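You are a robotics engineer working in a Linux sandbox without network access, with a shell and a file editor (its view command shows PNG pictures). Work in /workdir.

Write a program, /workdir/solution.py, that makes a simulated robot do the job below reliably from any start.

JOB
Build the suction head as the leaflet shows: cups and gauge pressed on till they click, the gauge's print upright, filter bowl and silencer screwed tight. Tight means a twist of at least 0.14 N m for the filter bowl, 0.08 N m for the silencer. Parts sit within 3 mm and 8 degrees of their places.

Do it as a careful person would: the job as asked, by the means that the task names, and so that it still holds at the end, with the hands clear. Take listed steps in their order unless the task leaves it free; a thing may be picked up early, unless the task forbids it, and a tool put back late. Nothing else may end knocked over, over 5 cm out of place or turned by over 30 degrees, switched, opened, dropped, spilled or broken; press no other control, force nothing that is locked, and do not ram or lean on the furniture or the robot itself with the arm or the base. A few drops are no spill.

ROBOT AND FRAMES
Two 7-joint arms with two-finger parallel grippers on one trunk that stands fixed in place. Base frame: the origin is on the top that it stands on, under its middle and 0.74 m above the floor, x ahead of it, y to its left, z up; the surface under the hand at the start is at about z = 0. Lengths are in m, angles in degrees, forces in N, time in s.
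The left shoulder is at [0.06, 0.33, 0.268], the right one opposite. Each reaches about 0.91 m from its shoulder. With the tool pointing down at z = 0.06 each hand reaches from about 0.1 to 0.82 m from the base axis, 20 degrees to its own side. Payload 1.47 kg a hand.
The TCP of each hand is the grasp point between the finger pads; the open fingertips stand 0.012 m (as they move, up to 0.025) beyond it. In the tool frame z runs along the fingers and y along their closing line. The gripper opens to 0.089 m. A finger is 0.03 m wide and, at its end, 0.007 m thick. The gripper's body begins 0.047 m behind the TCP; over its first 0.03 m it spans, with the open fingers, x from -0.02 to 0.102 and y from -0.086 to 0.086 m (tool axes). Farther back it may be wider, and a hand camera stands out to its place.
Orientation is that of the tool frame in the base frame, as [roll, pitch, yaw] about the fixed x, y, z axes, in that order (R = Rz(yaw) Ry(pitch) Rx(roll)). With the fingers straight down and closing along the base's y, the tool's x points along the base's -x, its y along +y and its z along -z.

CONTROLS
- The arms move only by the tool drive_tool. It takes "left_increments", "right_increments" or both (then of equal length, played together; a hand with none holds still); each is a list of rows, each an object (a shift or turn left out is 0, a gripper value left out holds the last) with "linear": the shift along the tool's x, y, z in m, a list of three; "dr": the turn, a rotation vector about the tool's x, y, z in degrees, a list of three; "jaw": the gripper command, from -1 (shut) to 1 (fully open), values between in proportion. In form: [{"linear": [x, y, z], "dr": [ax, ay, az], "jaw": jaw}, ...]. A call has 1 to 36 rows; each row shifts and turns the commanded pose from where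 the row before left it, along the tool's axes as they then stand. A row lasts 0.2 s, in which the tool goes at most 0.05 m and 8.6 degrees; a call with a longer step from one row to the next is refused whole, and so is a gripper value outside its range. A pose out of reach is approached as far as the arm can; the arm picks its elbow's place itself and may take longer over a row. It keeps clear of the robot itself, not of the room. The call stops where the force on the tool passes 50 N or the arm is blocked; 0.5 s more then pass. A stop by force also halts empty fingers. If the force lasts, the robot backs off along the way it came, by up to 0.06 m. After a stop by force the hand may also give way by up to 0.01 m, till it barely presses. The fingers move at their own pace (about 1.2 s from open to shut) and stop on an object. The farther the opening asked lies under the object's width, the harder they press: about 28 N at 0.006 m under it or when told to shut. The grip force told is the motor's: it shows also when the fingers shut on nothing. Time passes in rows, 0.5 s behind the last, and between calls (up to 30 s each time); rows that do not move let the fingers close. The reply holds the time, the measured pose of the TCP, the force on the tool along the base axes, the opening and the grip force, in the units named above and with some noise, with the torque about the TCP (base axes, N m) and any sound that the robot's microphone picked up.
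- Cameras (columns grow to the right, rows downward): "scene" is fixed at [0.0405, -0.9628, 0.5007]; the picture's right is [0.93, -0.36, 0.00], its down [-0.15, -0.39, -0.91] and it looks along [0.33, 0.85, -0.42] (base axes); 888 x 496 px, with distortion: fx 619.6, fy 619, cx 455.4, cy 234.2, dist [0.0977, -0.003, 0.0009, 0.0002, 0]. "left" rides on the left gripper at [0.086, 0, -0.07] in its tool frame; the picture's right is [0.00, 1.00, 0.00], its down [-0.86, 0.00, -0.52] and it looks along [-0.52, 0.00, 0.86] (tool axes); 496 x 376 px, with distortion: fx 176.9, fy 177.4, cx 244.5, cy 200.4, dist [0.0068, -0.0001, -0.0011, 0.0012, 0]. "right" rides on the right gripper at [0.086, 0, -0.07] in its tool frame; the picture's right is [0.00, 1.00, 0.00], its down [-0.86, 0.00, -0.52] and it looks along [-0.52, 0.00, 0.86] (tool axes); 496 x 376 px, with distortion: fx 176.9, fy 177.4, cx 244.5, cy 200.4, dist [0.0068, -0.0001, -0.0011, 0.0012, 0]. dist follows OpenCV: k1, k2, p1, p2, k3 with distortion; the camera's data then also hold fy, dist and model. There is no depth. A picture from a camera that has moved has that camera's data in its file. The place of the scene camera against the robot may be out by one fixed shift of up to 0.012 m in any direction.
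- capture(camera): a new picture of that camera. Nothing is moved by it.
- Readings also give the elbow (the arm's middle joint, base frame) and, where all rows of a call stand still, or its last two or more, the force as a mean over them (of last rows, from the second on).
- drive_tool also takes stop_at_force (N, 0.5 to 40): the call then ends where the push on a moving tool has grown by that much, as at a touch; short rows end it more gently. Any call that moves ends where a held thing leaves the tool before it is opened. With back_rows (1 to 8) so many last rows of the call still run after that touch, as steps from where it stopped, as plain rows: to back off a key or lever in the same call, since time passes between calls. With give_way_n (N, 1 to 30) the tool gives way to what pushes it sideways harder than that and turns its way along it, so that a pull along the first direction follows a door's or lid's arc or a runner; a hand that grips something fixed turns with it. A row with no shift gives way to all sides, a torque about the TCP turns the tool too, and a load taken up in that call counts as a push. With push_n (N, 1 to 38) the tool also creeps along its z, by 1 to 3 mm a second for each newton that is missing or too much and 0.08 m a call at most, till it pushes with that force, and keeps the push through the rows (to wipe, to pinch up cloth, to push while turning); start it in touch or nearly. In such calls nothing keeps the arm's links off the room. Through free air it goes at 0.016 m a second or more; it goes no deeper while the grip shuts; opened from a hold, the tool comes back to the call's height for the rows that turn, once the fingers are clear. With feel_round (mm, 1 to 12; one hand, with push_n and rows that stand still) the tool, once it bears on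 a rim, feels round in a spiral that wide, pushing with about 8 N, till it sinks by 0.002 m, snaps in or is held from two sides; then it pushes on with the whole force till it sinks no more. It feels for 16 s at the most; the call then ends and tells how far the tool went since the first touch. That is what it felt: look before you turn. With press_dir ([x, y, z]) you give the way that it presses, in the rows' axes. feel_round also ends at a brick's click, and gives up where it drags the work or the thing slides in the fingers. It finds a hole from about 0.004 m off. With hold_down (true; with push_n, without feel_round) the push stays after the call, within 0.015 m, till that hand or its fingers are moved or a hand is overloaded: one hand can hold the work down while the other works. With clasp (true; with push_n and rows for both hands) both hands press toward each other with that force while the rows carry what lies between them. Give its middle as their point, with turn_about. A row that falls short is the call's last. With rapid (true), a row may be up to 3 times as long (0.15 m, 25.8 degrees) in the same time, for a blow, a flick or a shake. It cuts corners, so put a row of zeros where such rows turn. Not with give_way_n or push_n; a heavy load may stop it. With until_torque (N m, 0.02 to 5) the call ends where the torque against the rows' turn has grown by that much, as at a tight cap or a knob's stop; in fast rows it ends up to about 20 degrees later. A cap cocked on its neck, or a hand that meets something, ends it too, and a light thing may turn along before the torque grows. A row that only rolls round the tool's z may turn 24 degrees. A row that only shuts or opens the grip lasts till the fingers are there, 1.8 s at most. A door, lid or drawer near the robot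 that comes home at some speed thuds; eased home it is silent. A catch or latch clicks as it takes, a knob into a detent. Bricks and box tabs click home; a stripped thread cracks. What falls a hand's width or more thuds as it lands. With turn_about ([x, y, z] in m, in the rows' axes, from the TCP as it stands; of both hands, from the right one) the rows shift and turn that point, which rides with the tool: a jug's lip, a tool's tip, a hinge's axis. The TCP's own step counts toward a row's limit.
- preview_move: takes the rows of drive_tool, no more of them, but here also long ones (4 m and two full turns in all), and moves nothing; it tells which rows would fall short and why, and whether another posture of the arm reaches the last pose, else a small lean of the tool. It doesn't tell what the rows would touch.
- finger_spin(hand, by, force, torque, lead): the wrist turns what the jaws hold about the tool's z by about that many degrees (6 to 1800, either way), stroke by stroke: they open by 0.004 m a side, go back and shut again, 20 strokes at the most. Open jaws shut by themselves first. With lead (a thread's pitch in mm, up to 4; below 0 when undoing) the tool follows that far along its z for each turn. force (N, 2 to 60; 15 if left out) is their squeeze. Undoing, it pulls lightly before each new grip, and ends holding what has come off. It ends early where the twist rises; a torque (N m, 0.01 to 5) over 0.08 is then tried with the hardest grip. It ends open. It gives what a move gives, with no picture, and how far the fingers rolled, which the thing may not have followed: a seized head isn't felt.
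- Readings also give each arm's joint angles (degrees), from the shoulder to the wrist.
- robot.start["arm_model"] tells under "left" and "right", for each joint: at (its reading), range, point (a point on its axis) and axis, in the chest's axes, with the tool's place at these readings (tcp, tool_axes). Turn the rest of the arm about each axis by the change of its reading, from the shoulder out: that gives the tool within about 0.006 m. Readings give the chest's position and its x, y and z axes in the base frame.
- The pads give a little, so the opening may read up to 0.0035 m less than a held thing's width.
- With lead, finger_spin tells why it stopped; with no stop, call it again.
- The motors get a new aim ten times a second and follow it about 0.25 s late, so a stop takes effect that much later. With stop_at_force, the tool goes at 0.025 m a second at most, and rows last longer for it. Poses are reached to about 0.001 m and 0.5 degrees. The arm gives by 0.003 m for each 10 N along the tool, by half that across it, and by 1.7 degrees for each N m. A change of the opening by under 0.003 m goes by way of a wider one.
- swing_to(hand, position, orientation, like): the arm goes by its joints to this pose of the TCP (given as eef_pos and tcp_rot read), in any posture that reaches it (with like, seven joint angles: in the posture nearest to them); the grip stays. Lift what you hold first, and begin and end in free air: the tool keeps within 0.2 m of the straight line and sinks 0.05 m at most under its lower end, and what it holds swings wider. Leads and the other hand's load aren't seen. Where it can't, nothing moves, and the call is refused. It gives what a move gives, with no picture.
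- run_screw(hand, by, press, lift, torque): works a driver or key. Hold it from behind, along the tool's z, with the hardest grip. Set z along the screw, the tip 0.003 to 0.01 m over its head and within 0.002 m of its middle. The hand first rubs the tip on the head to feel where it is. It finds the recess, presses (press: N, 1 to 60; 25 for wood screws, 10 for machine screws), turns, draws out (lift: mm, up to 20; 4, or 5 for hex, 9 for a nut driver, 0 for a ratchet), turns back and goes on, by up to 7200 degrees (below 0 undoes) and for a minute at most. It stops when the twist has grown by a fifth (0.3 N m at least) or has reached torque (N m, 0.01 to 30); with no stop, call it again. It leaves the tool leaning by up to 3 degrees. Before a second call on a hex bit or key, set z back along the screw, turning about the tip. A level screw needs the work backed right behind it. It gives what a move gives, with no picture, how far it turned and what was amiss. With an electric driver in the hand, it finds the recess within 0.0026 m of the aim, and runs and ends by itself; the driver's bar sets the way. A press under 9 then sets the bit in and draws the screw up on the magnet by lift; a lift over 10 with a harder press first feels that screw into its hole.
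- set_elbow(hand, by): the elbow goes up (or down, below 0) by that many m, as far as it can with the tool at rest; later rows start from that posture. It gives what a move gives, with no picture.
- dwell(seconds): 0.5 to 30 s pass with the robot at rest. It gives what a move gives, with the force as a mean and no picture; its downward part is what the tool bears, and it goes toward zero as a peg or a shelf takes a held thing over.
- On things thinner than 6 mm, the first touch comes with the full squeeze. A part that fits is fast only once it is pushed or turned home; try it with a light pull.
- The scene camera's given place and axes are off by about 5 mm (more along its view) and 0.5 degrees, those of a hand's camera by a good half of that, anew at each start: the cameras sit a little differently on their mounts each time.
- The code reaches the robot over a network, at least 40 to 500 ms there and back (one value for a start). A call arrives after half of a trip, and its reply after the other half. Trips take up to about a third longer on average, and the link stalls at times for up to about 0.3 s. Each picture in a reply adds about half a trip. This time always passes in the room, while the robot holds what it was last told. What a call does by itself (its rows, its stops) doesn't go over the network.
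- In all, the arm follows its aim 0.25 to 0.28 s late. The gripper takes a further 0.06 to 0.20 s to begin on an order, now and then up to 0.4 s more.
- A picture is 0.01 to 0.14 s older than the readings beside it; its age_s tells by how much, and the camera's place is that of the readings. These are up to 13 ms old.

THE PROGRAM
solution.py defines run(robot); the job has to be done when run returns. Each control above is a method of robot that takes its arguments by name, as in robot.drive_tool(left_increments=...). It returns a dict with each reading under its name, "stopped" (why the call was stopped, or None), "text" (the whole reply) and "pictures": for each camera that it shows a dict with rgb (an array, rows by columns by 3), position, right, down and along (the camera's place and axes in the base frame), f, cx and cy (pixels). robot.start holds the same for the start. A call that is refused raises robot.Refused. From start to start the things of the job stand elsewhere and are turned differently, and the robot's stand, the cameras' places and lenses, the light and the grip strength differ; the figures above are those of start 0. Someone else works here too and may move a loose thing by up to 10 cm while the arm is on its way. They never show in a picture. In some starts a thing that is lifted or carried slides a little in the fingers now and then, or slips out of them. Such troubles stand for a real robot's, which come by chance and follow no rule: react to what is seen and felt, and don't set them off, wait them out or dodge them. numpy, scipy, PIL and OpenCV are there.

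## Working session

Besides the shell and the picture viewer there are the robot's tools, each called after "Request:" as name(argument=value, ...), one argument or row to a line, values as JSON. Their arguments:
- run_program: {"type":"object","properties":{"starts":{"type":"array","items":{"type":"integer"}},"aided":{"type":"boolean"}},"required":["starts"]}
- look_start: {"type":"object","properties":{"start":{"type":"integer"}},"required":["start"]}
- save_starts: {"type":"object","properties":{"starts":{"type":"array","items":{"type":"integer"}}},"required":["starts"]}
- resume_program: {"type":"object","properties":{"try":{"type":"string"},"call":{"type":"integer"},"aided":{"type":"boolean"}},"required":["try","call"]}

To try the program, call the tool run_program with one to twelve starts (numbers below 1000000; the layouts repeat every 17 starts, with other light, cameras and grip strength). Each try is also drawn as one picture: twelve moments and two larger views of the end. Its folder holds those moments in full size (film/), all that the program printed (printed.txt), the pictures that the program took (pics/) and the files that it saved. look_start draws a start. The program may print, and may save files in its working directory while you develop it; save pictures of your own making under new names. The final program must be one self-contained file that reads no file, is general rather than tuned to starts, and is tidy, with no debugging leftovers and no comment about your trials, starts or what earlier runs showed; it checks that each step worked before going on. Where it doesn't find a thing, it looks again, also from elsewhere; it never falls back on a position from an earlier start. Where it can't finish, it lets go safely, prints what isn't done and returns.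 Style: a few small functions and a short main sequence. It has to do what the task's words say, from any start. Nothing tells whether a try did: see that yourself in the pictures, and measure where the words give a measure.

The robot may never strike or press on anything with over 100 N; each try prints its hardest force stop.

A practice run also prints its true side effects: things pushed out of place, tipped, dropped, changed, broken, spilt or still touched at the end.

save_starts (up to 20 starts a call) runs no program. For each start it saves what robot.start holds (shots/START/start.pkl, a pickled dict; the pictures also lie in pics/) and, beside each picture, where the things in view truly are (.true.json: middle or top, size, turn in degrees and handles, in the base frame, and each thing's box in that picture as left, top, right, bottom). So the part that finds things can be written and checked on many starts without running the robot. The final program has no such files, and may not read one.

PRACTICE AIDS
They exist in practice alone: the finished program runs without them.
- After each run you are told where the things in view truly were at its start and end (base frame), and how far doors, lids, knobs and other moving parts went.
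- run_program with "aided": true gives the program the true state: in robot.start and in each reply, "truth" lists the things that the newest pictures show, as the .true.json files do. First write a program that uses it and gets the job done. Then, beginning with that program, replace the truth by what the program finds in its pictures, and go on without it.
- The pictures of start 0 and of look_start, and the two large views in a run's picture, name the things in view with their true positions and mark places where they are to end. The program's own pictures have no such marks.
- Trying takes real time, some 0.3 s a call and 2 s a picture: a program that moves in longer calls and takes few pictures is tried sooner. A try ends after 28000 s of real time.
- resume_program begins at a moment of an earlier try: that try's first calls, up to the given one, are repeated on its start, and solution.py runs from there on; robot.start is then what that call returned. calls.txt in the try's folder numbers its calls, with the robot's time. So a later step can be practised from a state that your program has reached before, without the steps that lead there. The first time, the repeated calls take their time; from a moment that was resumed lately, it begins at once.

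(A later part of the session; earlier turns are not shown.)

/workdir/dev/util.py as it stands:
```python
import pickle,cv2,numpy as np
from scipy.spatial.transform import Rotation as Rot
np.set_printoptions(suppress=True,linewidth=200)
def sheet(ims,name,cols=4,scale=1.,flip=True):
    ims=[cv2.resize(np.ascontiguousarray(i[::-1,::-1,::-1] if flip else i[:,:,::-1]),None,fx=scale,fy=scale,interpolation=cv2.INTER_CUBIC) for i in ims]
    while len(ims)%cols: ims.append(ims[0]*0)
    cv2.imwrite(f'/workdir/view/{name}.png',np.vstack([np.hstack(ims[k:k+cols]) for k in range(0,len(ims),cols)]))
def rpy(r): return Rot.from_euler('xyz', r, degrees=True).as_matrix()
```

```bash
cd /workdir; d=$(ls -d runs/* | tail -1); echo $d; cut -c1-700 $d/printed.txt | sed 's/ stop None//; s/ \[\]$//; s/ deg \[[^]]*\]//; s/err mm/e/'
```

```text
runs/005_start0
right t 2.1 at [ 0.2974 -0.3982  0.2493] e [-2.6  1.8 -0.7] F [1.3, 0.6, 0.5] T [-0.02, 0.0, 0.03] w 0.0886 0.1
--- pick (0.235, 0.101)
left t 4.3 at [0.2347 0.0994 0.1606] e [-0.3 -1.6  0.6] F [0.3, -0.3, -0.8] T [0.0, -0.01, 0.01] w 0.0422 0.0
left t 5.5 at [0.2356 0.1019 0.0955] e [0.6 0.9 0.5] F [0.0, -0.2, 0.2] T [-0.01, -0.01, 0.0] w 0.0422 0.1
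left t 6.9 at [0.2352 0.0999 0.029 ] e [ 0.2 -1.1 -2. ] F [-0.2, 0.5, 0.7] T [-0.03, 0.02, 0.02] w 0.0422 0.0
left t 7.8 at [0.2352 0.1008 0.031 ] e [ 0.2 -0.2  0. ] F [0.1, 0.2, 0.4] T [0.03, 0.03, -0.02] w 0.0422 0.1
left t 9.3 at [0.235  0.1009 0.0315] e [ 0.  -0.1  0.5] F [-0.3, -0.7, 0.5] T [0.01, -0.01, 0.05] w 0.0217 27.9
left t 10.8 at [0.2341 0.102  0.1694] e [-0.9  1.  -0.6] F [-0.3, -0.4, 0.6] T [-0.02, 0.0, 0.0] w 0.0217 27.4
left t 12.9 at [ 0.4062 -0.0135  0.1698] e [ 1.6  1.3 -0.2] F [0.4, 0.0, -0.2] T [0.01, 0.01, 0.0] w 0.0217 28.1
left t 14.0 at [ 0.4033 -0.0154  0.1063] e [-1.3 -0.6  1.3] F [0.6, 1.0, 0.0] T [-0.01, 0.03, -0.03] w 0.0217 27.7
left t 14.9 at [ 0.4054 -0.0152  0.1042] e [ 0.8 -0.4 -0.8] F [-0.1, 1.6, -1.0] T [-0.02, -0.03, -0.02] w 0.0217 28.1
left t 15.8 at [ 0.4041 -0.0151  0.1043] e [-0.5 -0.3 -0.7] F [0.0, 0.5, 0.0] T [-0.01, -0.01, 0.0] w 0.0217 27.8
left t 16.7 at [ 0.4046 -0.0144  0.1055] e [0.  0.4 0.5] F [-1.0, -0.5, -0.4] T [0.0, 0.01, -0.02] w 0.0217 27.8
target z 0.0655
left t 19.5 at [ 0.4052 -0.0147  0.0655] e [  0.6   0.1 -39.5] F [-1.3, 0.7, 3.1] T [0.01, 0.01, -0.01] w 0.0217 28.0
left t 20.8 at [ 0.4052 -0.0146  0.0642] e [  0.6   0.2 -40.8] F [0.5, 0.2, -0.1] T [0.01, 0.01, 0.01] w 0.0355 0.2
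left t 22.3 at [ 0.4052 -0.016   0.1709] e [ 0.  -1.4  0.9] F [0.8, 0.4, -0.8] T [0.02, -0.05, 0.01] w 0.0355 0.2
[('short spacer sleeve', [0.405, -0.015, 0.046], 0, 17.0)]
--- pick (0.184, 0.297)
left t 25.4 at [0.2036 0.2663 0.1593] e [ 19.6 -30.7  -0.7] F [-0.8, -0.4, -0.4] T [0.02, -0.01, 0.02] w 0.0416 0.0 ["left hand out of reach, approached as far as the arm can: row 10 (row 10: the arm would meet the robot's body; short by 0.037 m and 0.0 degrees)"]
left t 26.3 at [0.201  0.2707 0.1506] e [ 17.  -26.3  55.6] F [0.0, -0.1, 0.1] T [-0.03, -0.02, -0.03] w 0.0416 0.2 ["left hand out of reach, approached as far as the arm can: row 1 (row 1: the arm would meet the robot's body; short by 0.026 m and 0.0 degrees)"]
left t 27.5 at [0.2001 0.2711 0.1496] e [ 16.1 -25.9 118.6] F [-0.1, 0.2, -0.1] T [0.01, 0.03, 0.01] w 0.0416 0.0 ["left hand out of reach, approached as far as the arm can: row 1 (row 1: the arm would meet the robot's body; short by 0.029 m and 0.0 degrees)"]
left t 28.4 at [0.2001 0.2711 0.1497] e [ 16.1 -25.9 118.7] F [0.0, 0.6, 0.7] T [-0.05, 0.01, -0.01] w 0.0416 0.1 ["left hand out of reach, approached as far as the arm can: row 1 (row 1: the arm would meet the robot's body; short by 0.03 m and 0.0 degrees)"]
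left t 29.9 at [0.2001 0.2711 0.1496] e [ 16.1 -25.9 118.6] F [1.1, 0.7, -0.5] T [0.03, -0.04, 0.02] w 0.0 21.4
left t 30.9 at [0.2001 0.2711 0.1496] e [ 16.1 -25.9 -20.4] F [0.4, 0.3, -0.2] T [0.0, -0.02, 0.01] w 0.0 21.3 ["left hand out of reach, approached as far as the arm can: row 1 (row 1: the arm would meet the robot's body; short by 0.036 m and 0.0 degrees)"]
left t 33.9 at [ 0.3387 -0.0129  0.1697] e [ 2.1  1.9 -0.3] F [1.1, 0.9, 0.1] T [0.0, 0.0, 0.01] w 0.0 21.3
left t 35.0 at [ 0.3352 -0.0135  0.106 ] e [-1.4  1.3  1. ] F [0.4, 0.7, 0.5] T [-0.01, 0.04, 0.0] w 0.0 21.1
left t 36.0 at [ 0.3359 -0.0163  0.1049] e [-0.7 -1.5 -0.1] F [0.8, 0.5, 0.6] T [0.01, 0.0, 0.01] w 0.0 20.8
left t 36.9 at [ 0.3367 -0.0143  0.1049] e [ 0.1  0.5 -0.1] F [0.1, -0.6, -0.5] T [0.03, -0.03, 0.01] w 0.0 20.7
left t 38.5 at [ 0.3372 -0.0154  0.1049] e [ 0.6 -0.6 -0.1] F [0.2, -0.3, -0.4] T [-0.02, 0.0, 0.01] w 0.0 21.4
target z 0.0655
left t 40.6 at [ 0.3364 -0.016   0.0913] e [ -0.2  -1.2 -13.7] F [-1.3, 1.3, 0.3] T [0.02, 0.03, 0.05] w 0.0 21.1 stop stopped in row 3 (left hand): the force on the tool changed by as much as was asked; the commanded pose now lies on the row's line, as far along as the tool got ["stopped in row 3 (left hand): the force on the tool changed by as much as was asked; the commanded pose now lies on the row's line, as far along as the tool got"]
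left t 57.9 at [ 0.332  -0.0251  0.0837] e [ -4.6 -10.3 -21.3] F [-2.0, -4.0, 7.4] T [0.0, -0.04, 0.04] w 0.0 21.0 ['the left tool went since the first touch: [-0.0049, -0.0081, -0.0078]']
left t 59.6 at [ 0.332  -0.0251  0.0837] e [ -4.6 -10.3 -21.3] F [-2.4, -3.3, 8.6] T [0.05, 0.06, -0.01] w 0.0 21.2
left t 61.5 at [ 0.331  -0.028   0.0825] e [ -5.6 -13.2 -22.5] F [-0.4, -5.1, -0.7] T [-0.1, 0.01, -0.03] w 0.0361 0.1
left t 62.9 at [ 0.3327 -0.0219  0.1673] e [ 1.7  6.1 -2.7] F [-1.0, 0.8, 0.1] T [-0.03, 0.03, 0.02] w 0.0361 0.0
[]
--- pick (0.358, 0.281)
left t 66.3 at [0.3565 0.2803 0.1609] e [-1.5 -0.7  0.9] F [-0.5, -0.2, -0.9] T [-0.02, -0.02, 0.03] w 0.0419 0.1
left t 67.4 at [0.3583 0.2812 0.0927] e [ 0.3  0.2 -2.3] F [0.0, 0.5, 0.3] T [-0.01, 0.0, 0.0] w 0.0419 0.2
left t 69.0 at [0.3589 0.2812 0.0413] e [0.9 0.2 1.3] F [-0.1, 0.8, 0.0] T [0.02, 0.02, 0.0] w 0.0419 0.1
left t 70.5 at [0.359  0.2812 0.0413] e [1.  0.2 1.3] F [0.3, 0.3, 0.4] T [0.0, 0.02, 0.0] w 0.0212 27.6
left t 72.2 at [0.3566 0.2788 0.1688] e [-1.4 -2.2 -1.2] F [0.6, 0.2, -1.1] T [0.04, -0.04, 0.0] w 0.0212 28.0
left t 74.9 at [ 0.4058 -0.08    0.1729] e [1.2 0.8 2.9] F [-0.2, 0.1, 0.6] T [0.04, 0.04, -0.02] w 0.0212 28.0
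left t 76.7 at [ 0.4052 -0.0797  0.1274] e [ 0.6  1.1 -0.6] F [0.4, 0.7, -0.4] T [0.01, -0.01, 0.02] w 0.0212 28.0
left t 77.7 at [ 0.4036 -0.0801  0.1277] e [-1.   0.7 -0.3] F [-0.9, -0.1, -0.8] T [-0.03, 0.0, 0.03] w 0.0212 28.3
left t 78.6 at [ 0.4051 -0.0805  0.1278] e [ 0.5  0.3 -0.2] F [-0.1, 0.0, -0.5] T [0.01, 0.01, -0.03] w 0.0212 28.5
left t 79.5 at [ 0.4045 -0.0815  0.129 ] e [-0.1 -0.7  1. ] F [1.1, -0.5, 0.0] T [0.0, 0.0, 0.01] w 0.0212 28.0
target z 0.07450000000000001
left t 82.3 at [ 0.405  -0.0818  0.0922] e [  0.4  -1.  -35.8] F [2.3, -1.8, -3.6] T [-0.05, 0.03, 0.03] w 0.0206 27.9 stop stopped in row 3 (left hand): the force on the tool changed by as much as was asked; the commanded pose now lies on the row's line, as far along as the tool got ["stopped in row 3 (left hand): the force on the tool changed by as much as was asked; the commanded pose now lies on the row's line, as far along as the tool got"]
left t 86.4 at [ 0.4061 -0.082   0.0753] e [  1.5  -1.2 -52.7] F [0.6, 1.3, 0.8] T [-0.01, 0.02, 0.02] w 0.0206 27.6 stop stopped in row 5 (left hand): it sank and bears again, or is held from two sides; the commanded pose is now the measured one ['the left tool went since the first touch: [0.001, 0.0, -0.0145]', 'stopped in row 5 (left hand): it sank and bears again, or is held from two sides; the commanded pose is now the measured one']
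left t 88.1 at [ 0.4065 -0.0825  0.0752] e [  1.9  -1.7 -52.8] F [-1.7, 1.7, 7.6] T [0.08, 0.16, 0.0] w 0.0206 27.3
left t 89.8 at [ 0.4062 -0.0823  0.0752] e [  1.6  -1.5 -52.8] F [-0.3, 0.4, 0.3] T [0.0, 0.02, 0.04] w 0.0354 0.0
left t 91.1 at [ 0.4037 -0.0803  0.166 ] e [-2.5  2.  -4. ] F [-0.2, 0.3, 0.2] T [0.04, 0.01, 0.01] w 0.0354 0.2
[('long spacer sleeve', [0.405, -0.082, 0.053], 0, -45.0)]
--- pick (0.466, 0.215)
left t 93.7 at [0.4684 0.2154 0.1598] e [ 2.4  0.4 -0.2] F [-0.2, 1.0, -0.1] T [-0.03, -0.04, -0.01] w 0.0416 0.0
left t 94.8 at [0.4658 0.2148 0.0932] e [-0.2 -0.2 -1.8] F [-0.2, 0.4, 0.6] T [0.0, 0.01, 0.01] w 0.0416 0.0
left t 96.2 at [0.4673 0.2152 0.04  ] e [1.3 0.2 0. ] F [-0.1, 0.0, 1.0] T [0.03, -0.01, 0.01] w 0.0416 0.1
left t 97.2 at [0.4658 0.2148 0.0402] e [-0.2 -0.2  0.2] F [0.3, -0.4, -0.2] T [0.01, -0.03, 0.01] w 0.0416 0.1
left t 98.9 at [0.4658 0.2148 0.0402] e [-0.2 -0.2  0.2] F [0.2, -0.3, 0.4] T [0.02, 0.02, 0.0] w 0.0205 27.8
left t 100.4 at [0.466  0.2111 0.1726] e [ 0.  -3.9  2.6] F [-0.2, -0.6, -0.3] T [0.02, -0.03, -0.01] w 0.0205 28.0
left t 102.9 at [0.4046 0.0504 0.1692] e [ 0.   1.2 -0.8] F [0.0, 0.6, -0.3] T [-0.03, -0.03, -0.01] w 0.0205 27.8
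left t 104.7 at [0.4043 0.0496 0.1278] e [-0.3  0.4 -0.2] F [0.1, 0.2, 0.1] T [-0.01, -0.01, 0.03] w 0.0205 28.3
target z 0.07450000000000001
left t 106.8 at [0.4052 0.0493 0.1123] e [  0.6   0.1 -15.7] F [-0.6, 0.3, 0.9] T [0.01, 0.0, 0.0] w 0.0205 28.0 stop stopped in row 2 (left hand): the force on the tool changed by as much as was asked; the commanded pose now lies on the row's line, as far along as the tool got ["stopped in row 2 (left hand): the force on the tool changed by as much as was asked; the commanded pose now lies on the row's line, as far along as the tool got"]
left t 113.8 at [0.4052 0.0526 0.0742] e [  0.6   3.4 -53.8] F [0.3, 0.1, 1.1] T [-0.02, 0.03, 0.04] w 0.0205 28.0 stop stopped in row 5 (left hand): it sank and bears again, or is held from two sides; the commanded pose is now the measured one ['the left tool went since the first touch: [-0.0002, 0.0033, -0.0378]', 'stopped in row 5 (left hand): it sank and bears again, or is held from two sides; the commanded pose is now the measured one']
left t 115.6 at [0.4056 0.0521 0.0741] e [  1.    2.9 -53.9] F [-3.5, 2.2, 7.5] T [0.13, -0.01, 0.01] w 0.0205 27.7
left t 117.3 at [0.4055 0.0522 0.0741] e [  0.9   3.  -53.9] F [1.0, -1.1, 0.7] T [0.0, 0.01, -0.02] w 0.0357 0.2
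left t 118.6 at [0.4054 0.0535 0.1678] e [-0.1  1.3 -2.2] F [0.5, 0.3, -0.3] T [0.0, 0.01, 0.02] w 0.0357 0.0
[('long spacer sleeve', [0.405, 0.052, 0.053], 0, -135.0)]
--- pick (0.483, 0.276)
left t 121.6 at [0.4826 0.272  0.1613] e [-0.4 -4.   1.3] F [-0.1, 0.2, 0.5] T [-0.01, 0.03, -0.04] w 0.0434 0.1
left t 123.4 at [0.4836 0.2781 0.0936] e [ 0.6  2.1 -1.4] F [0.0, -0.5, -0.4] T [0.02, -0.04, 0.02] w 0.0434 0.0
left t 124.9 at [0.4824 0.2767 0.0375] e [-0.6  0.7 -0.5] F [-0.1, -0.1, 0.5] T [0.0, 0.01, 0.01] w 0.0434 0.1
left t 126.4 at [0.4825 0.2766 0.0376] e [-0.5  0.6 -0.4] F [0.9, -0.5, 0.0] T [-0.01, -0.04, 0.0] w 0.0224 27.8
left t 127.9 at [0.4817 0.2751 0.1713] e [-1.3 -0.9  1.3] F [0.0, 0.2, 0.6] T [0.03, -0.01, 0.03] w 0.0224 27.8
left t 131.0 at [ 0.3995 -0.1526  0.1656] e [ 1.9 -0.8 -4.4] F [-0.2, -1.2, 0.7] T [0.04, 0.0, -0.02] w 0.0224 28.2
left t 132.4 at [ 0.3981 -0.1496  0.0976] e [0.5 2.2 1.6] F [-0.3, -0.1, -0.7] T [0.0, 0.02, 0.02] w 0.0224 28.1
left t 133.3 at [ 0.3979 -0.1521  0.0949] e [ 0.3 -0.3 -1.1] F [-0.1, -0.1, -0.7] T [0.0, 0.04, -0.01] w 0.0224 27.5
target z 0.08099999999999999
left t 135.0 at [ 0.3984 -0.1532  0.0904] e [ 0.8 -1.4 -5.6] F [-0.3, 0.5, 1.2] T [-0.01, 0.03, 0.0] w 0.0224 27.8 stop stopped in row 3 (left hand): the force on the tool changed by as much as was asked; the commanded pose now lies on the row's line, as far along as the tool got ["stopped in row 3 (left hand): the force on the tool changed by as much as was asked; the commanded pose now lies on the row's line, as far along as the tool got"]
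left t 136.7 at [ 0.3984 -0.1533  0.0902] e [ 0.8 -1.5 -5.8] F [-2.4, 3.9, 9.0] T [0.19, 0.15, 0.01] w 0.0224 28.4
left t 138.5 at [ 0.3983 -0.1531  0.0901] e [ 0.7 -1.3 -5.9] F [-0.3, 0.5, -0.1] T [0.0, 0.01, 0.02] w 0.0377 0.1
left t 139.7 at [ 0.3995 -0.1526  0.1665] e [ 1.2  0.5 -3.5] F [0.1, -0.1, 0.4] T [0.0, -0.04, -0.02] w 0.0377 0.0
[('filter element', [0.398, -0.152, 0.061], 0, 130.0)]
left t 143.4 at [0.2992 0.3511 0.2489] e [-0.8  1.1 -1.1] F [-0.5, 0.8, 0.2] T [-0.01, 0.01, -0.02] w 0.0377 0.1
--- pick (0.345, -0.322)
right t 145.0 at [ 0.3452 -0.3209  0.1581] e [ 0.2  1.1 -1.9] F [1.0, -0.7, 0.2] T [-0.04, -0.02, -0.04] w 0.0507 0.0
right t 146.1 at [ 0.3455 -0.3219  0.0978] e [0.5 0.1 2.8] F [-0.5, 0.6, -0.5] T [0.01, 0.02, -0.01] w 0.0507 0.0
right t 147.5 at [ 0.345  -0.3224  0.0291] e [ 0.  -0.4 -0.9] F [0.1, -0.2, 0.2] T [0.03, 0.02, 0.0] w 0.0507 0.0
right t 149.0 at [ 0.3448 -0.3225  0.0291] e [-0.2 -0.5 -0.9] F [-0.5, 0.0, 0.6] T [0.0, -0.01, -0.01] w 0.0296 28.1
right t 150.5 at [ 0.3463 -0.3226  0.1698] e [ 1.3 -0.6 -0.2] F [-0.9, -0.3, -0.8] T [0.0, 0.05, 0.03] w 0.0296 28.4
right t 153.0 at [ 0.4068 -0.0164  0.1716] e [ 2.2 -1.6  1.6] F [0.8, -0.1, 0.1] T [0.01, 0.02, -0.01] w 0.0296 27.8
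right t 154.1 at [ 0.4029 -0.0139  0.1035] e [-1.7  0.9 -0.5] F [-0.3, -0.6, 0.6] T [-0.05, 0.01, 0.0] w 0.0296 28.0
right t 155.0 at [ 0.4036 -0.0149  0.1043] e [-1.  -0.1  0.3] F [-0.1, -0.1, -0.4] T [0.02, -0.02, 0.01] w 0.0296 27.7
right t 156.0 at [ 0.405  -0.0151  0.1031] e [ 0.4 -0.3 -0.9] F [-0.5, 0.4, 0.6] T [-0.03, -0.01, 0.0] w 0.0296 27.9
right t 156.9 at [ 0.4052 -0.014   0.1041] e [0.6 0.8 0.1] F [0.0, -0.4, -0.1] T [0.01, 0.0, -0.01] w 0.0296 27.8
target z 0.088
right t 158.9 at [ 0.4051 -0.0149  0.087 ] e [  0.5  -0.1 -17. ] F [0.9, -1.9, -2.2] T [0.04, -0.04, 0.04] w 0.0296 27.7 stop stopped in row 4 (right hand): the force on the tool changed by as much as was asked; the commanded pose now lies on the row's line, as far along as the tool got ['heard: snap', "stopped in row 4 (right hand): the force on the tool changed by as much as was asked; the commanded pose now lies on the row's line, as far along as the tool got"]
right t 160.7 at [ 0.4051 -0.0149  0.087 ] e [  0.5  -0.1 -17. ] F [-0.6, -5.2, 7.0] T [0.0, 0.0, 0.02] w 0.0296 27.9
right t 162.4 at [ 0.4051 -0.0149  0.087 ] e [  0.5  -0.1 -17. ] F [-5.2, -7.0, 14.2] T [-0.02, 0.03, 0.04] w 0.0296 28.0
right t 164.1 at [ 0.4059 -0.0146  0.0836] e [  1.3   0.2 -20.4] F [-5.1, -8.9, 17.0] T [0.03, 0.01, 0.07] w 0.0296 27.8
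right t 165.8 at [ 0.4069 -0.0146  0.0702] e [  2.3   0.2 -33.8] F [-2.6, -7.6, 17.6] T [0.02, 0.02, 0.06] w 0.0266 26.6
right t 166.8 at [ 0.4068 -0.0147  0.0703] e [  2.2   0.1 -33.7] F [2.6, -1.4, 0.4] T [-0.05, 0.02, 0.01] w 0.0266 27.4 stop stopped in row 2 (right hand): the force on the tool changed by as much as was asked; the commanded pose now lies on the row's line, as far along as the tool got ["stopped in row 2 (right hand): the force on the tool changed by as much as was asked; the commanded pose now lies on the row's line, as far along as the tool got"]
right t 168.2 at [ 0.4038 -0.0136  0.0703] e [ -0.8   1.2 -33.7] F [0.4, -0.4, -0.7] T [0.04, 0.04, 0.02] w 0.0445 0.0
right t 169.6 at [ 0.4075 -0.0146  0.1687] e [ 3.7 -1.  -1.3] F [1.5, 0.6, 0.4] T [-0.02, -0.02, -0.02] w 0.0445 0.3
[('short spacer sleeve', [0.405, -0.015, 0.046], 0, 12.0), ('small suction cup', [0.405, -0.015, 0.073], 0, 95.0)]
--- pick (0.35, -0.439)
right t 173.5 at [ 0.3496 -0.4357  0.1606] e [-0.4  3.3  0.6] F [-0.1, 0.3, 1.0] T [0.02, 0.01, 0.02] w 0.0504 0.1
right t 175.4 at [ 0.3495 -0.4422  0.0958] e [-0.5 -3.2  0.8] F [-0.3, 0.1, -0.3] T [-0.03, -0.03, -0.01] w 0.0504 0.1
right t 176.8 at [ 0.3504 -0.4395  0.0378] e [ 0.4 -0.5 -0.2] F [-0.5, 0.0, 0.3] T [0.0, -0.02, -0.02] w 0.0504 0.0
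right t 178.4 at [ 0.3506 -0.4392  0.0383] e [ 0.6 -0.2  0.3] F [0.1, 0.3, 0.6] T [0.04, 0.02, -0.04] w 0.03 28.0
right t 179.9 at [ 0.3514 -0.4384  0.1671] e [ 1.4  0.6 -2.9] F [0.4, 0.5, -0.3] T [-0.02, 0.01, 0.0] w 0.03 27.9
right t 182.9 at [ 0.3338 -0.014   0.1699] e [-2.3  0.8 -0.1] F [-1.1, 0.3, 0.1] T [0.0, 0.04, -0.02] w 0.03 28.0
right t 184.2 at [ 0.3361 -0.0153  0.1139] e [ 0.  -0.5  1.9] F [0.5, -0.2, 0.2] T [0.0, 0.02, 0.0] w 0.03 27.7
target z 0.096
right t 186.3 at [ 0.3362 -0.015   0.0964] e [  0.1  -0.2 -15.6] F [-2.3, 1.3, 2.3] T [0.05, 0.0, -0.02] w 0.03 27.8 stop stopped in row 4 (right hand): the force on the tool changed by as much as was asked; the commanded pose now lies on the row's line, as far along as the tool got ['heard: snap', "stopped in row 4 (right hand): the force on the tool changed by as much as was asked; the commanded pose now lies on the row's line, as far along as the tool got"]
right t 188.0 at [ 0.3362 -0.015   0.0964] e [  0.1  -0.2 -15.6] F [-4.2, 0.4, 7.6] T [-0.03, 0.07, -0.03] w 0.03 27.7
right t 189.8 at [ 0.3362 -0.015   0.0963] e [  0.1  -0.2 -15.7] F [-6.8, -2.3, 13.7] T [-0.04, 0.07, -0.02] w 0.03 28.1
right t 191.5 at [ 0.3376 -0.0147  0.0923] e [  1.5   0.1 -19.7] F [-3.5, -4.8, 16.9] T [-0.06, 0.09, -0.01] w 0.03 27.9
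right t 193.2 at [ 0.3397 -0.015   0.0796] e [  3.6  -0.2 -32.4] F [-0.9, -3.1, 15.7] T [0.05, 0.06, 0.01] w 0.0304 26.9
right t 194.3 at [ 0.3397 -0.0151  0.0794] e [  3.6  -0.3 -32.6] F [-1.3, 0.0, 4.0] T [-0.13, 0.04, 0.01] w 0.0293 27.5 stop stopped in row 2 (right hand): the force on the tool changed by as much as was asked; the commanded pose now lies on the row's line, as far along as the tool got ["stopped in row 2 (right hand): the force on the tool changed by as much as was asked; the commanded pose now lies on the row's line, as far along as the tool got"]
right t 195.7 at [ 0.3397 -0.015   0.0781] e [  3.6  -0.2 -33.9] F [-0.8, 0.1, 0.3] T [0.02, 0.0, 0.02] w 0.0454 0.1
right t 197.0 at [ 0.3391 -0.0157  0.1709] e [-0.6 -0.7  0.9] F [0.5, 0.6, -0.6] T [0.03, -0.02, -0.02] w 0.0454 0.1
[('small suction cup', [0.335, -0.015, 0.073], 0, 75.0)]
--- pick (0.287, -0.316)
right t 199.6 at [ 0.2866 -0.316   0.1614] e [-0.4  0.   1.4] F [-0.7, -0.1, 0.3] T [0.01, 0.01, 0.01] w 0.0593 0.1
right t 200.7 at [ 0.2858 -0.3158  0.0962] e [-1.2  0.2  1.2] F [0.5, -0.5, 0.1] T [-0.02, 0.03, -0.01] w 0.0593 0.1
right t 202.1 at [ 0.2868 -0.3156  0.0296] e [-0.2  0.4 -0.4] F [-0.4, 1.2, 0.0] T [0.0, 0.03, -0.01] w 0.0593 0.0
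right t 203.8 at [ 0.2868 -0.3157  0.0293] e [-0.2  0.3 -0.7] F [-0.2, -0.4, 1.3] T [-0.01, 0.01, 0.01] w 0.0367 27.9
right t 205.3 at [ 0.2878 -0.3155  0.1682] e [ 0.8  0.5 -1.8] F [-0.1, 0.7, -0.4] T [0.03, 0.0, 0.0] w 0.0367 27.9
right t 207.5 at [ 0.4055 -0.0838  0.1706] e [ 0.9 -2.   0.6] F [-0.3, -0.5, 1.5] T [-0.01, 0.0, 0.03] w 0.0367 27.4
right t 208.7 at [ 0.4034 -0.0811  0.1178] e [-1.2  0.7 -0.2] F [-0.6, 0.0, -0.4] T [0.02, -0.01, 0.01] w 0.0367 28.2
right t 209.6 at [ 0.4051 -0.0817  0.1172] e [ 0.5  0.1 -0.8] F [0.7, 0.2, -0.4] T [-0.01, 0.01, 0.03] w 0.0367 28.2
right t 210.6 at [ 0.4048 -0.0817  0.119 ] e [0.2 0.1 1. ] F [-0.5, -0.2, -0.3] T [-0.03, 0.02, 0.02] w 0.0367 28.0
target z 0.102
right t 212.7 at [ 0.4053 -0.0819  0.1011] e [  0.7  -0.1 -16.9] F [1.5, 1.4, -0.5] T [-0.12, 0.01, 0.06] w 0.0367 27.6 stop stopped in row 4 (right hand): the force on the tool changed by as much as was asked; the commanded pose now lies on the row's line, as far along as the tool got ['heard: snap', "stopped in row 4 (right hand): the force on the tool changed by as much as was asked; the commanded pose now lies on the row's line, as far along as the tool got"]
right t 214.4 at [ 0.4054 -0.0818  0.101 ] e [  0.8   0.  -17. ] F [-0.9, -3.5, 8.9] T [-0.05, 0.01, 0.01] w 0.0367 27.7
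right t 216.1 at [ 0.4054 -0.0818  0.101 ] e [  0.8   0.  -17. ] F [-2.5, -4.5, 12.4] T [0.05, -0.02, 0.06] w 0.0367 27.6
right t 217.8 at [ 0.4061 -0.0819  0.0976] e [  1.5  -0.1 -20.4] F [-3.9, -4.5, 16.7] T [0.02, -0.01, 0.09] w 0.0367 27.8
right t 219.5 at [ 0.4073 -0.0818  0.0825] e [  2.7   0.  -35.5] F [-1.1, -3.1, 13.9] T [0.03, 0.02, -0.01] w 0.0367 24.7
right t 220.7 at [ 0.4073 -0.082   0.0836] e [  2.7  -0.2 -34.4] F [2.7, 1.4, 0.0] T [-0.09, -0.02, -0.01] w 0.0343 26.1 stop stopped in row 2 (right hand): the force on the tool changed by as much as was asked; the commanded pose now lies on the row's line, as far along as the tool got ["stopped in row 2 (right hand): the force on the tool changed by as much as was asked; the commanded pose now lies on the row's line, as far along as the tool got"]
right t 222.4 at [ 0.4073 -0.082   0.0835] e [  2.7  -0.2 -34.5] F [-0.4, 0.1, 0.4] T [0.01, 0.0, -0.01] w 0.0532 0.1
right t 223.7 at [ 0.4048 -0.0803  0.1691] e [-2.5  1.7 -0.9] F [-1.1, -0.4, -0.2] T [-0.04, 0.01, -0.02] w 0.0532 0.1
[('long spacer sleeve', [0.405, -0.082, 0.053], 0, -45.0), ('large suction cup', [0.405, -0.082, 0.087], 0, -89.0)]
--- pick (0.249, -0.232)
right t 226.0 at [ 0.2495 -0.2355  0.1604] e [ 0.5 -3.5  0.4] F [0.4, -0.7, -0.3] T [0.01, 0.01, 0.01] w 0.0593 0.0
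right t 227.1 at [ 0.2473 -0.2306  0.0954] e [-1.7  1.4  0.4] F [-1.1, -0.5, 0.5] T [0.0, 0.0, 0.0] w 0.0593 0.1
right t 228.5 at [ 0.2502 -0.2326  0.0402] e [ 1.2 -0.6  2.2] F [0.2, -0.6, -0.7] T [0.0, -0.05, 0.02] w 0.0593 0.0
right t 229.4 at [ 0.2493 -0.2319  0.0378] e [ 0.3  0.1 -0.2] F [-0.5, -0.2, 0.5] T [-0.01, 0.0, 0.02] w 0.0593 0.1
right t 231.2 at [ 0.2494 -0.2315  0.0381] e [0.4 0.5 0.1] F [0.9, -1.1, 2.4] T [-0.01, -0.06, -0.01] w 0.0375 27.6
right t 232.7 at [ 0.2477 -0.2328  0.1686] e [-1.3 -0.8 -1.4] F [0.0, -0.6, 0.4] T [0.01, -0.03, -0.02] w 0.0375 28.0
right t 236.0 at [0.4063 0.0539 0.1688] e [ 1.7 -0.8 -1.2] F [1.1, -1.1, -0.1] T [-0.01, 0.0, 0.03] w 0.0375 27.9
right t 237.8 at [0.4032 0.055  0.1266] e [-1.4  0.3  0.6] F [-1.1, 0.5, 0.1] T [0.01, 0.0, 0.01] w 0.0375 28.3
right t 238.8 at [0.4044 0.0556 0.1264] e [-0.2  0.9  0.4] F [-0.1, 1.0, -1.0] T [-0.02, 0.02, 0.0] w 0.0375 27.7
right t 239.7 at [0.4052 0.055  0.1261] e [0.6 0.3 0.1] F [-0.5, 1.0, -0.5] T [0.0, -0.01, 0.0] w 0.0375 27.3
right t 240.6 at [0.4042 0.0548 0.1257] e [-0.4  0.1 -0.3] F [0.6, 0.8, 0.0] T [0.01, 0.02, -0.02] w 0.0375 27.7
target z 0.10999999999999999
right t 242.2 at [0.4051 0.0551 0.1191] e [ 0.5  0.4 -6.9] F [-1.0, -0.5, 0.5] T [-0.01, 0.03, -0.02] w 0.0375 28.0 stop stopped in row 3 (right hand): the force on the tool changed by as much as was asked; the commanded pose now lies on the row's line, as far along as the tool got ["stopped in row 3 (right hand): the force on the tool changed by as much as was asked; the commanded pose now lies on the row's line, as far along as the tool got"]
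right t 249.8 at [0.4078 0.0536 0.1092] e [  3.2  -1.1 -16.8] F [-0.8, -0.4, 1.3] T [0.03, 0.01, -0.03] w 0.0371 27.7 stop stopped in row 5 (right hand): it sank and bears again, or is held from two sides; the commanded pose is now the measured one ['the right tool went since the first touch: [0.0021, -0.0018, -0.0098]', 'stopped in row 5 (right hand): it sank and bears again, or is held from two sides; the commanded pose is now the measured one']
right t 251.6 at [0.4082 0.0538 0.1089] e [  3.6  -0.9 -17.1] F [-2.1, -1.4, 6.9] T [-0.06, 0.07, 0.0] w 0.0371 28.1
right t 253.3 at [0.4085 0.0554 0.1081] e [  3.9   0.7 -17.9] F [-4.2, -3.0, 13.7] T [-0.04, 0.08, -0.04] w 0.0368 28.3
right t 255.0 at [0.409  0.0559 0.107 ] e [  4.4   1.2 -19. ] F [-4.5, -2.3, 19.1] T [-0.03, 0.05, 0.01] w 0.0368 28.3
right t 256.7 at [0.4104 0.0559 0.0987] e [  5.8   1.2 -27.3] F [-3.6, -3.8, 22.7] T [-0.04, 0.08, -0.01] w 0.0361 27.7
right t 257.8 at [0.4102 0.0557 0.0987] e [  5.6   1.  -27.3] F [-0.4, -0.9, 1.4] T [-0.02, 0.01, -0.01] w 0.0361 27.7 stop stopped in row 2 (right hand): the force on the tool changed by as much as was asked; the commanded pose now lies on the row's line, as far along as the tool got ["stopped in row 2 (right hand): the force on the tool changed by as much as was asked; the commanded pose now lies on the row's line, as far along as the tool got"]
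right t 259.1 at [0.4102 0.0557 0.0987] e [  5.6   1.  -27.3] F [0.3, -0.5, 0.0] T [-0.01, 0.0, -0.01] w 0.0529 0.1
right t 260.4 at [0.4097 0.0564 0.1689] e [-0.5  0.7 -1.1] F [0.6, 0.0, 0.1] T [-0.01, -0.02, 0.01] w 0.0529 0.0
[('long spacer sleeve', [0.405, 0.052, 0.053], 0, -134.0), ('large suction cup', [0.405, 0.052, 0.088], 0, -27.0)]
--- pick (0.5, -0.065)
right t 262.3 at [ 0.5011 -0.0644  0.1586] e [ 1.1  0.6 -1.4] F [0.5, -0.5, -0.5] T [-0.02, -0.01, -0.04] w 0.0636 0.1
right t 263.4 at [ 0.4998 -0.0652  0.0973] e [-0.2 -0.2  2.3] F [0.2, -0.2, -0.1] T [0.0, -0.01, -0.01] w 0.0636 0.1
right t 264.8 at [ 0.4999 -0.0663  0.0562] e [-0.1 -1.3  1.2] F [-0.3, 0.4, -0.3] T [0.03, 0.02, -0.01] w 0.0636 0.0
right t 265.7 at [ 0.4995 -0.0646  0.0549] e [-0.5  0.4 -0.1] F [0.0, 0.4, -1.0] T [-0.02, 0.02, -0.04] w 0.0636 0.1
right t 267.7 at [ 0.4996 -0.0646  0.0549] e [-0.4  0.4 -0.1] F [1.1, -0.1, 0.7] T [0.03, -0.01, -0.01] w 0.0437 27.8
right t 269.2 at [ 0.499  -0.0645  0.1702] e [-1.   0.5  0.2] F [0.0, -0.4, -1.0] T [0.0, 0.01, -0.01] w 0.0437 27.2
right t 270.8 at [ 0.3992 -0.1538  0.1686] e [ 1.6 -2.  -1.4] F [0.0, 0.4, -0.5] T [-0.01, -0.04, -0.01] w 0.0437 27.1
right t 271.7 at [ 0.3973 -0.1526  0.1376] e [-0.3 -0.8  0.6] F [-0.4, 1.2, -0.2] T [-0.01, 0.0, -0.02] w 0.0437 27.0
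right t 272.6 at [ 0.3966 -0.1504  0.1365] e [-1.   1.4 -0.5] F [0.1, 0.3, -0.3] T [0.04, -0.03, -0.01] w 0.0437 27.1
right t 273.5 at [ 0.3975 -0.1523  0.1378] e [-0.1 -0.5  0.8] F [0.6, 1.1, 0.4] T [0.01, 0.02, 0.01] w 0.0437 26.7
right t 274.4 at [ 0.3978 -0.1517  0.1372] e [0.2 0.1 0.2] F [-0.5, 0.0, -1.1] T [-0.01, 0.03, 0.01] w 0.0437 27.3
target z 0.0895
right t 277.4 at [ 0.3981 -0.1508  0.097 ] e [  0.5   1.  -40. ] F [-0.1, 0.3, -0.2] T [-0.02, -0.02, -0.02] w 0.0437 27.2 stop stopped in row 4 (right hand): the force on the tool changed by as much as was asked; the commanded pose now lies on the row's line, as far along as the tool got ["stopped in row 4 (right hand): the force on the tool changed by as much as was asked; the commanded pose now lies on the row's line, as far along as the tool got"]
right t 279.2 at [ 0.3981 -0.1511  0.0943] e [  0.5   0.7 -42.7] F [-4.4, -4.1, 7.9] T [-0.18, 0.09, -0.02] w 0.0437 26.9
right t 299.8 at [ 0.3984 -0.1516  0.0924] e [  0.8   0.2 -44.6] F [-0.3, -0.5, 0.2] T [0.02, -0.03, 0.0] w 0.0647 0.0 ['fingers rolled: 360.0', 'strokes: 3']
right t 330.2 at [ 0.3985 -0.1514  0.0907] e [  0.9   0.4 -46.3] F [0.8, 0.7, -0.3] T [0.01, 0.0, 0.05] w 0.0647 0.0 ['fingers rolled: 360.0', 'strokes: 4']
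right t 357.6 at [ 0.3977 -0.1518  0.0897] e [  0.1   0.  -47.3] F [-0.3, -0.2, 0.0] T [-0.03, -0.04, 0.0] w 0.0647 0.1 stop the twist at the wrist rose to the torque asked for ['fingers rolled: 174.0', 'strokes: 4', 'stopped: the twist at the wrist rose to the torque asked for']
right t 359.0 at [ 0.3977 -0.1518  0.0896] e [  0.1   0.  -47.4] F [0.7, -0.7, -0.5] T [0.02, -0.01, -0.01] w 0.0576 0.1
right t 363.1 at [ 0.3979 -0.1516  0.1694] e [ 0.2  0.2 -0.6] F [-0.3, 0.7, 0.1] T [0.01, -0.02, -0.01] w 0.0576 0.1
[('filter element', [0.398, -0.152, 0.061], 0, 130.0), ('filter bowl', [0.398, -0.152, 0.061], 0, 64.0)]
--- pick (0.318, -0.513)
right t 366.1 at [ 0.3146 -0.5124  0.16  ] e [-3.4  0.6  0. ] F [0.8, -1.2, -0.5] T [0.05, 0.02, 0.02] w 0.0433 0.0
right t 367.2 at [ 0.3159 -0.5151  0.0944] e [-2.1 -2.1 -0.6] F [-0.5, -0.3, -0.1] T [0.01, -0.04, -0.01] w 0.0433 0.0
right t 368.7 at [ 0.3193 -0.5129  0.0498] e [ 1.3  0.1 -0.2] F [-0.4, 0.9, 0.2] T [0.01, -0.04, 0.03] w 0.0433 0.1
right t 369.6 at [ 0.3181 -0.5129  0.0509] e [0.1 0.1 0.9] F [-0.2, 1.4, -0.3] T [-0.01, -0.06, -0.01] w 0.0433 0.0
right t 371.1 at [ 0.3183 -0.5121  0.0508] e [0.3 0.9 0.8] F [-0.1, -0.7, -0.6] T [0.01, -0.04, 0.01] w 0.0217 28.1
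right t 373.1 at [ 0.3195 -0.514   0.1711] e [ 1.5 -1.   1.1] F [-0.1, -0.2, 0.6] T [0.02, 0.0, 0.03] w 0.0217 27.6
right t 375.6 at [ 0.3401 -0.1937  0.1683] e [ 2.5  4.1 -1.7] F [0.0, 0.6, -0.9] T [0.01, -0.01, 0.0] w 0.0217 27.6
right t 377.5 at [ 0.3368 -0.1991  0.1005] e [-0.8 -1.3  0.5] F [0.1, 0.6, -0.1] T [0.01, 0.0, 0.03] w 0.0217 27.6
right t 378.4 at [ 0.3376 -0.1979  0.1003] e [ 0.  -0.1  0.3] F [0.5, -1.1, 0.4] T [0.04, 0.02, -0.01] w 0.0217 27.7
target z 0.0845
right t 380.3 at [ 0.3386 -0.1978  0.0897] e [  1.    0.  -10.3] F [0.5, -0.7, 0.4] T [0.02, 0.02, -0.02] w 0.0217 28.0 stop stopped in row 4 (right hand): the force on the tool changed by as much as was asked; the commanded pose now lies on the row's line, as far along as the tool got ["stopped in row 4 (right hand): the force on the tool changed by as much as was asked; the commanded pose now lies on the row's line, as far along as the tool got"]
right t 382.0 at [ 0.3385 -0.1978  0.0896] e [  0.9   0.  -10.4] F [1.4, 0.1, 4.6] T [-0.03, -0.04, 0.02] w 0.0217 27.9
right t 400.7 at [ 0.3381 -0.1978  0.088 ] e [  0.5   0.  -12. ] F [-0.1, 0.1, 0.1] T [-0.03, 0.03, -0.02] w 0.0323 0.2 ['fingers rolled: 360.0', 'strokes: 3']
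right t 429.3 at [ 0.3382 -0.1979  0.0872] e [  0.6  -0.1 -12.8] F [-0.4, -0.1, 0.0] T [0.0, 0.02, -0.05] w 0.0323 0.1 ['fingers rolled: 360.0', 'strokes: 4']
right t 464.6 at [ 0.3383 -0.1979  0.0857] e [  0.7  -0.1 -14.3] F [0.1, -0.4, -0.1] T [-0.01, -0.02, -0.02] w 0.0323 0.0 stop the twist at the wrist rose to the torque asked for ['fingers rolled: 350.0', 'strokes: 5', 'stopped: the twist at the wrist rose to the torque asked for']
right t 465.7 at [ 0.3383 -0.1979  0.0856] e [  0.7  -0.1 -14.4] F [-0.3, -0.4, -0.2] T [0.02, 0.0, 0.0] w 0.0376 0.1
right t 470.8 at [ 0.3383 -0.1986  0.1701] e [ 0.  -0.7  0.1] F [-0.5, 0.2, -0.5] T [0.02, -0.02, 0.0] w 0.0376 0.1
[('silencer', [0.338, -0.198, 0.057], 0, -44.0)]
```

```bash
cd /workdir/dev; python3 -c "
from util import *
L=pickle.load(open('../runs/005_start0/log.pkl','rb'))
print(len(L))
ims=[r['pictures'][h]['rgb'][110:330,140:350] for t,h,r,_ in L]
sel=[0,2,4,5,6,7,8,9,10]
sheet([ims[3*k+j] for j in (0,1,2) for k in sel],'a',9,1.05)
sheet([ims[3*k+1] for k in (0,2,4,5,7,8,9,10)],'b',4,2.3)
"
```

```text
33
```

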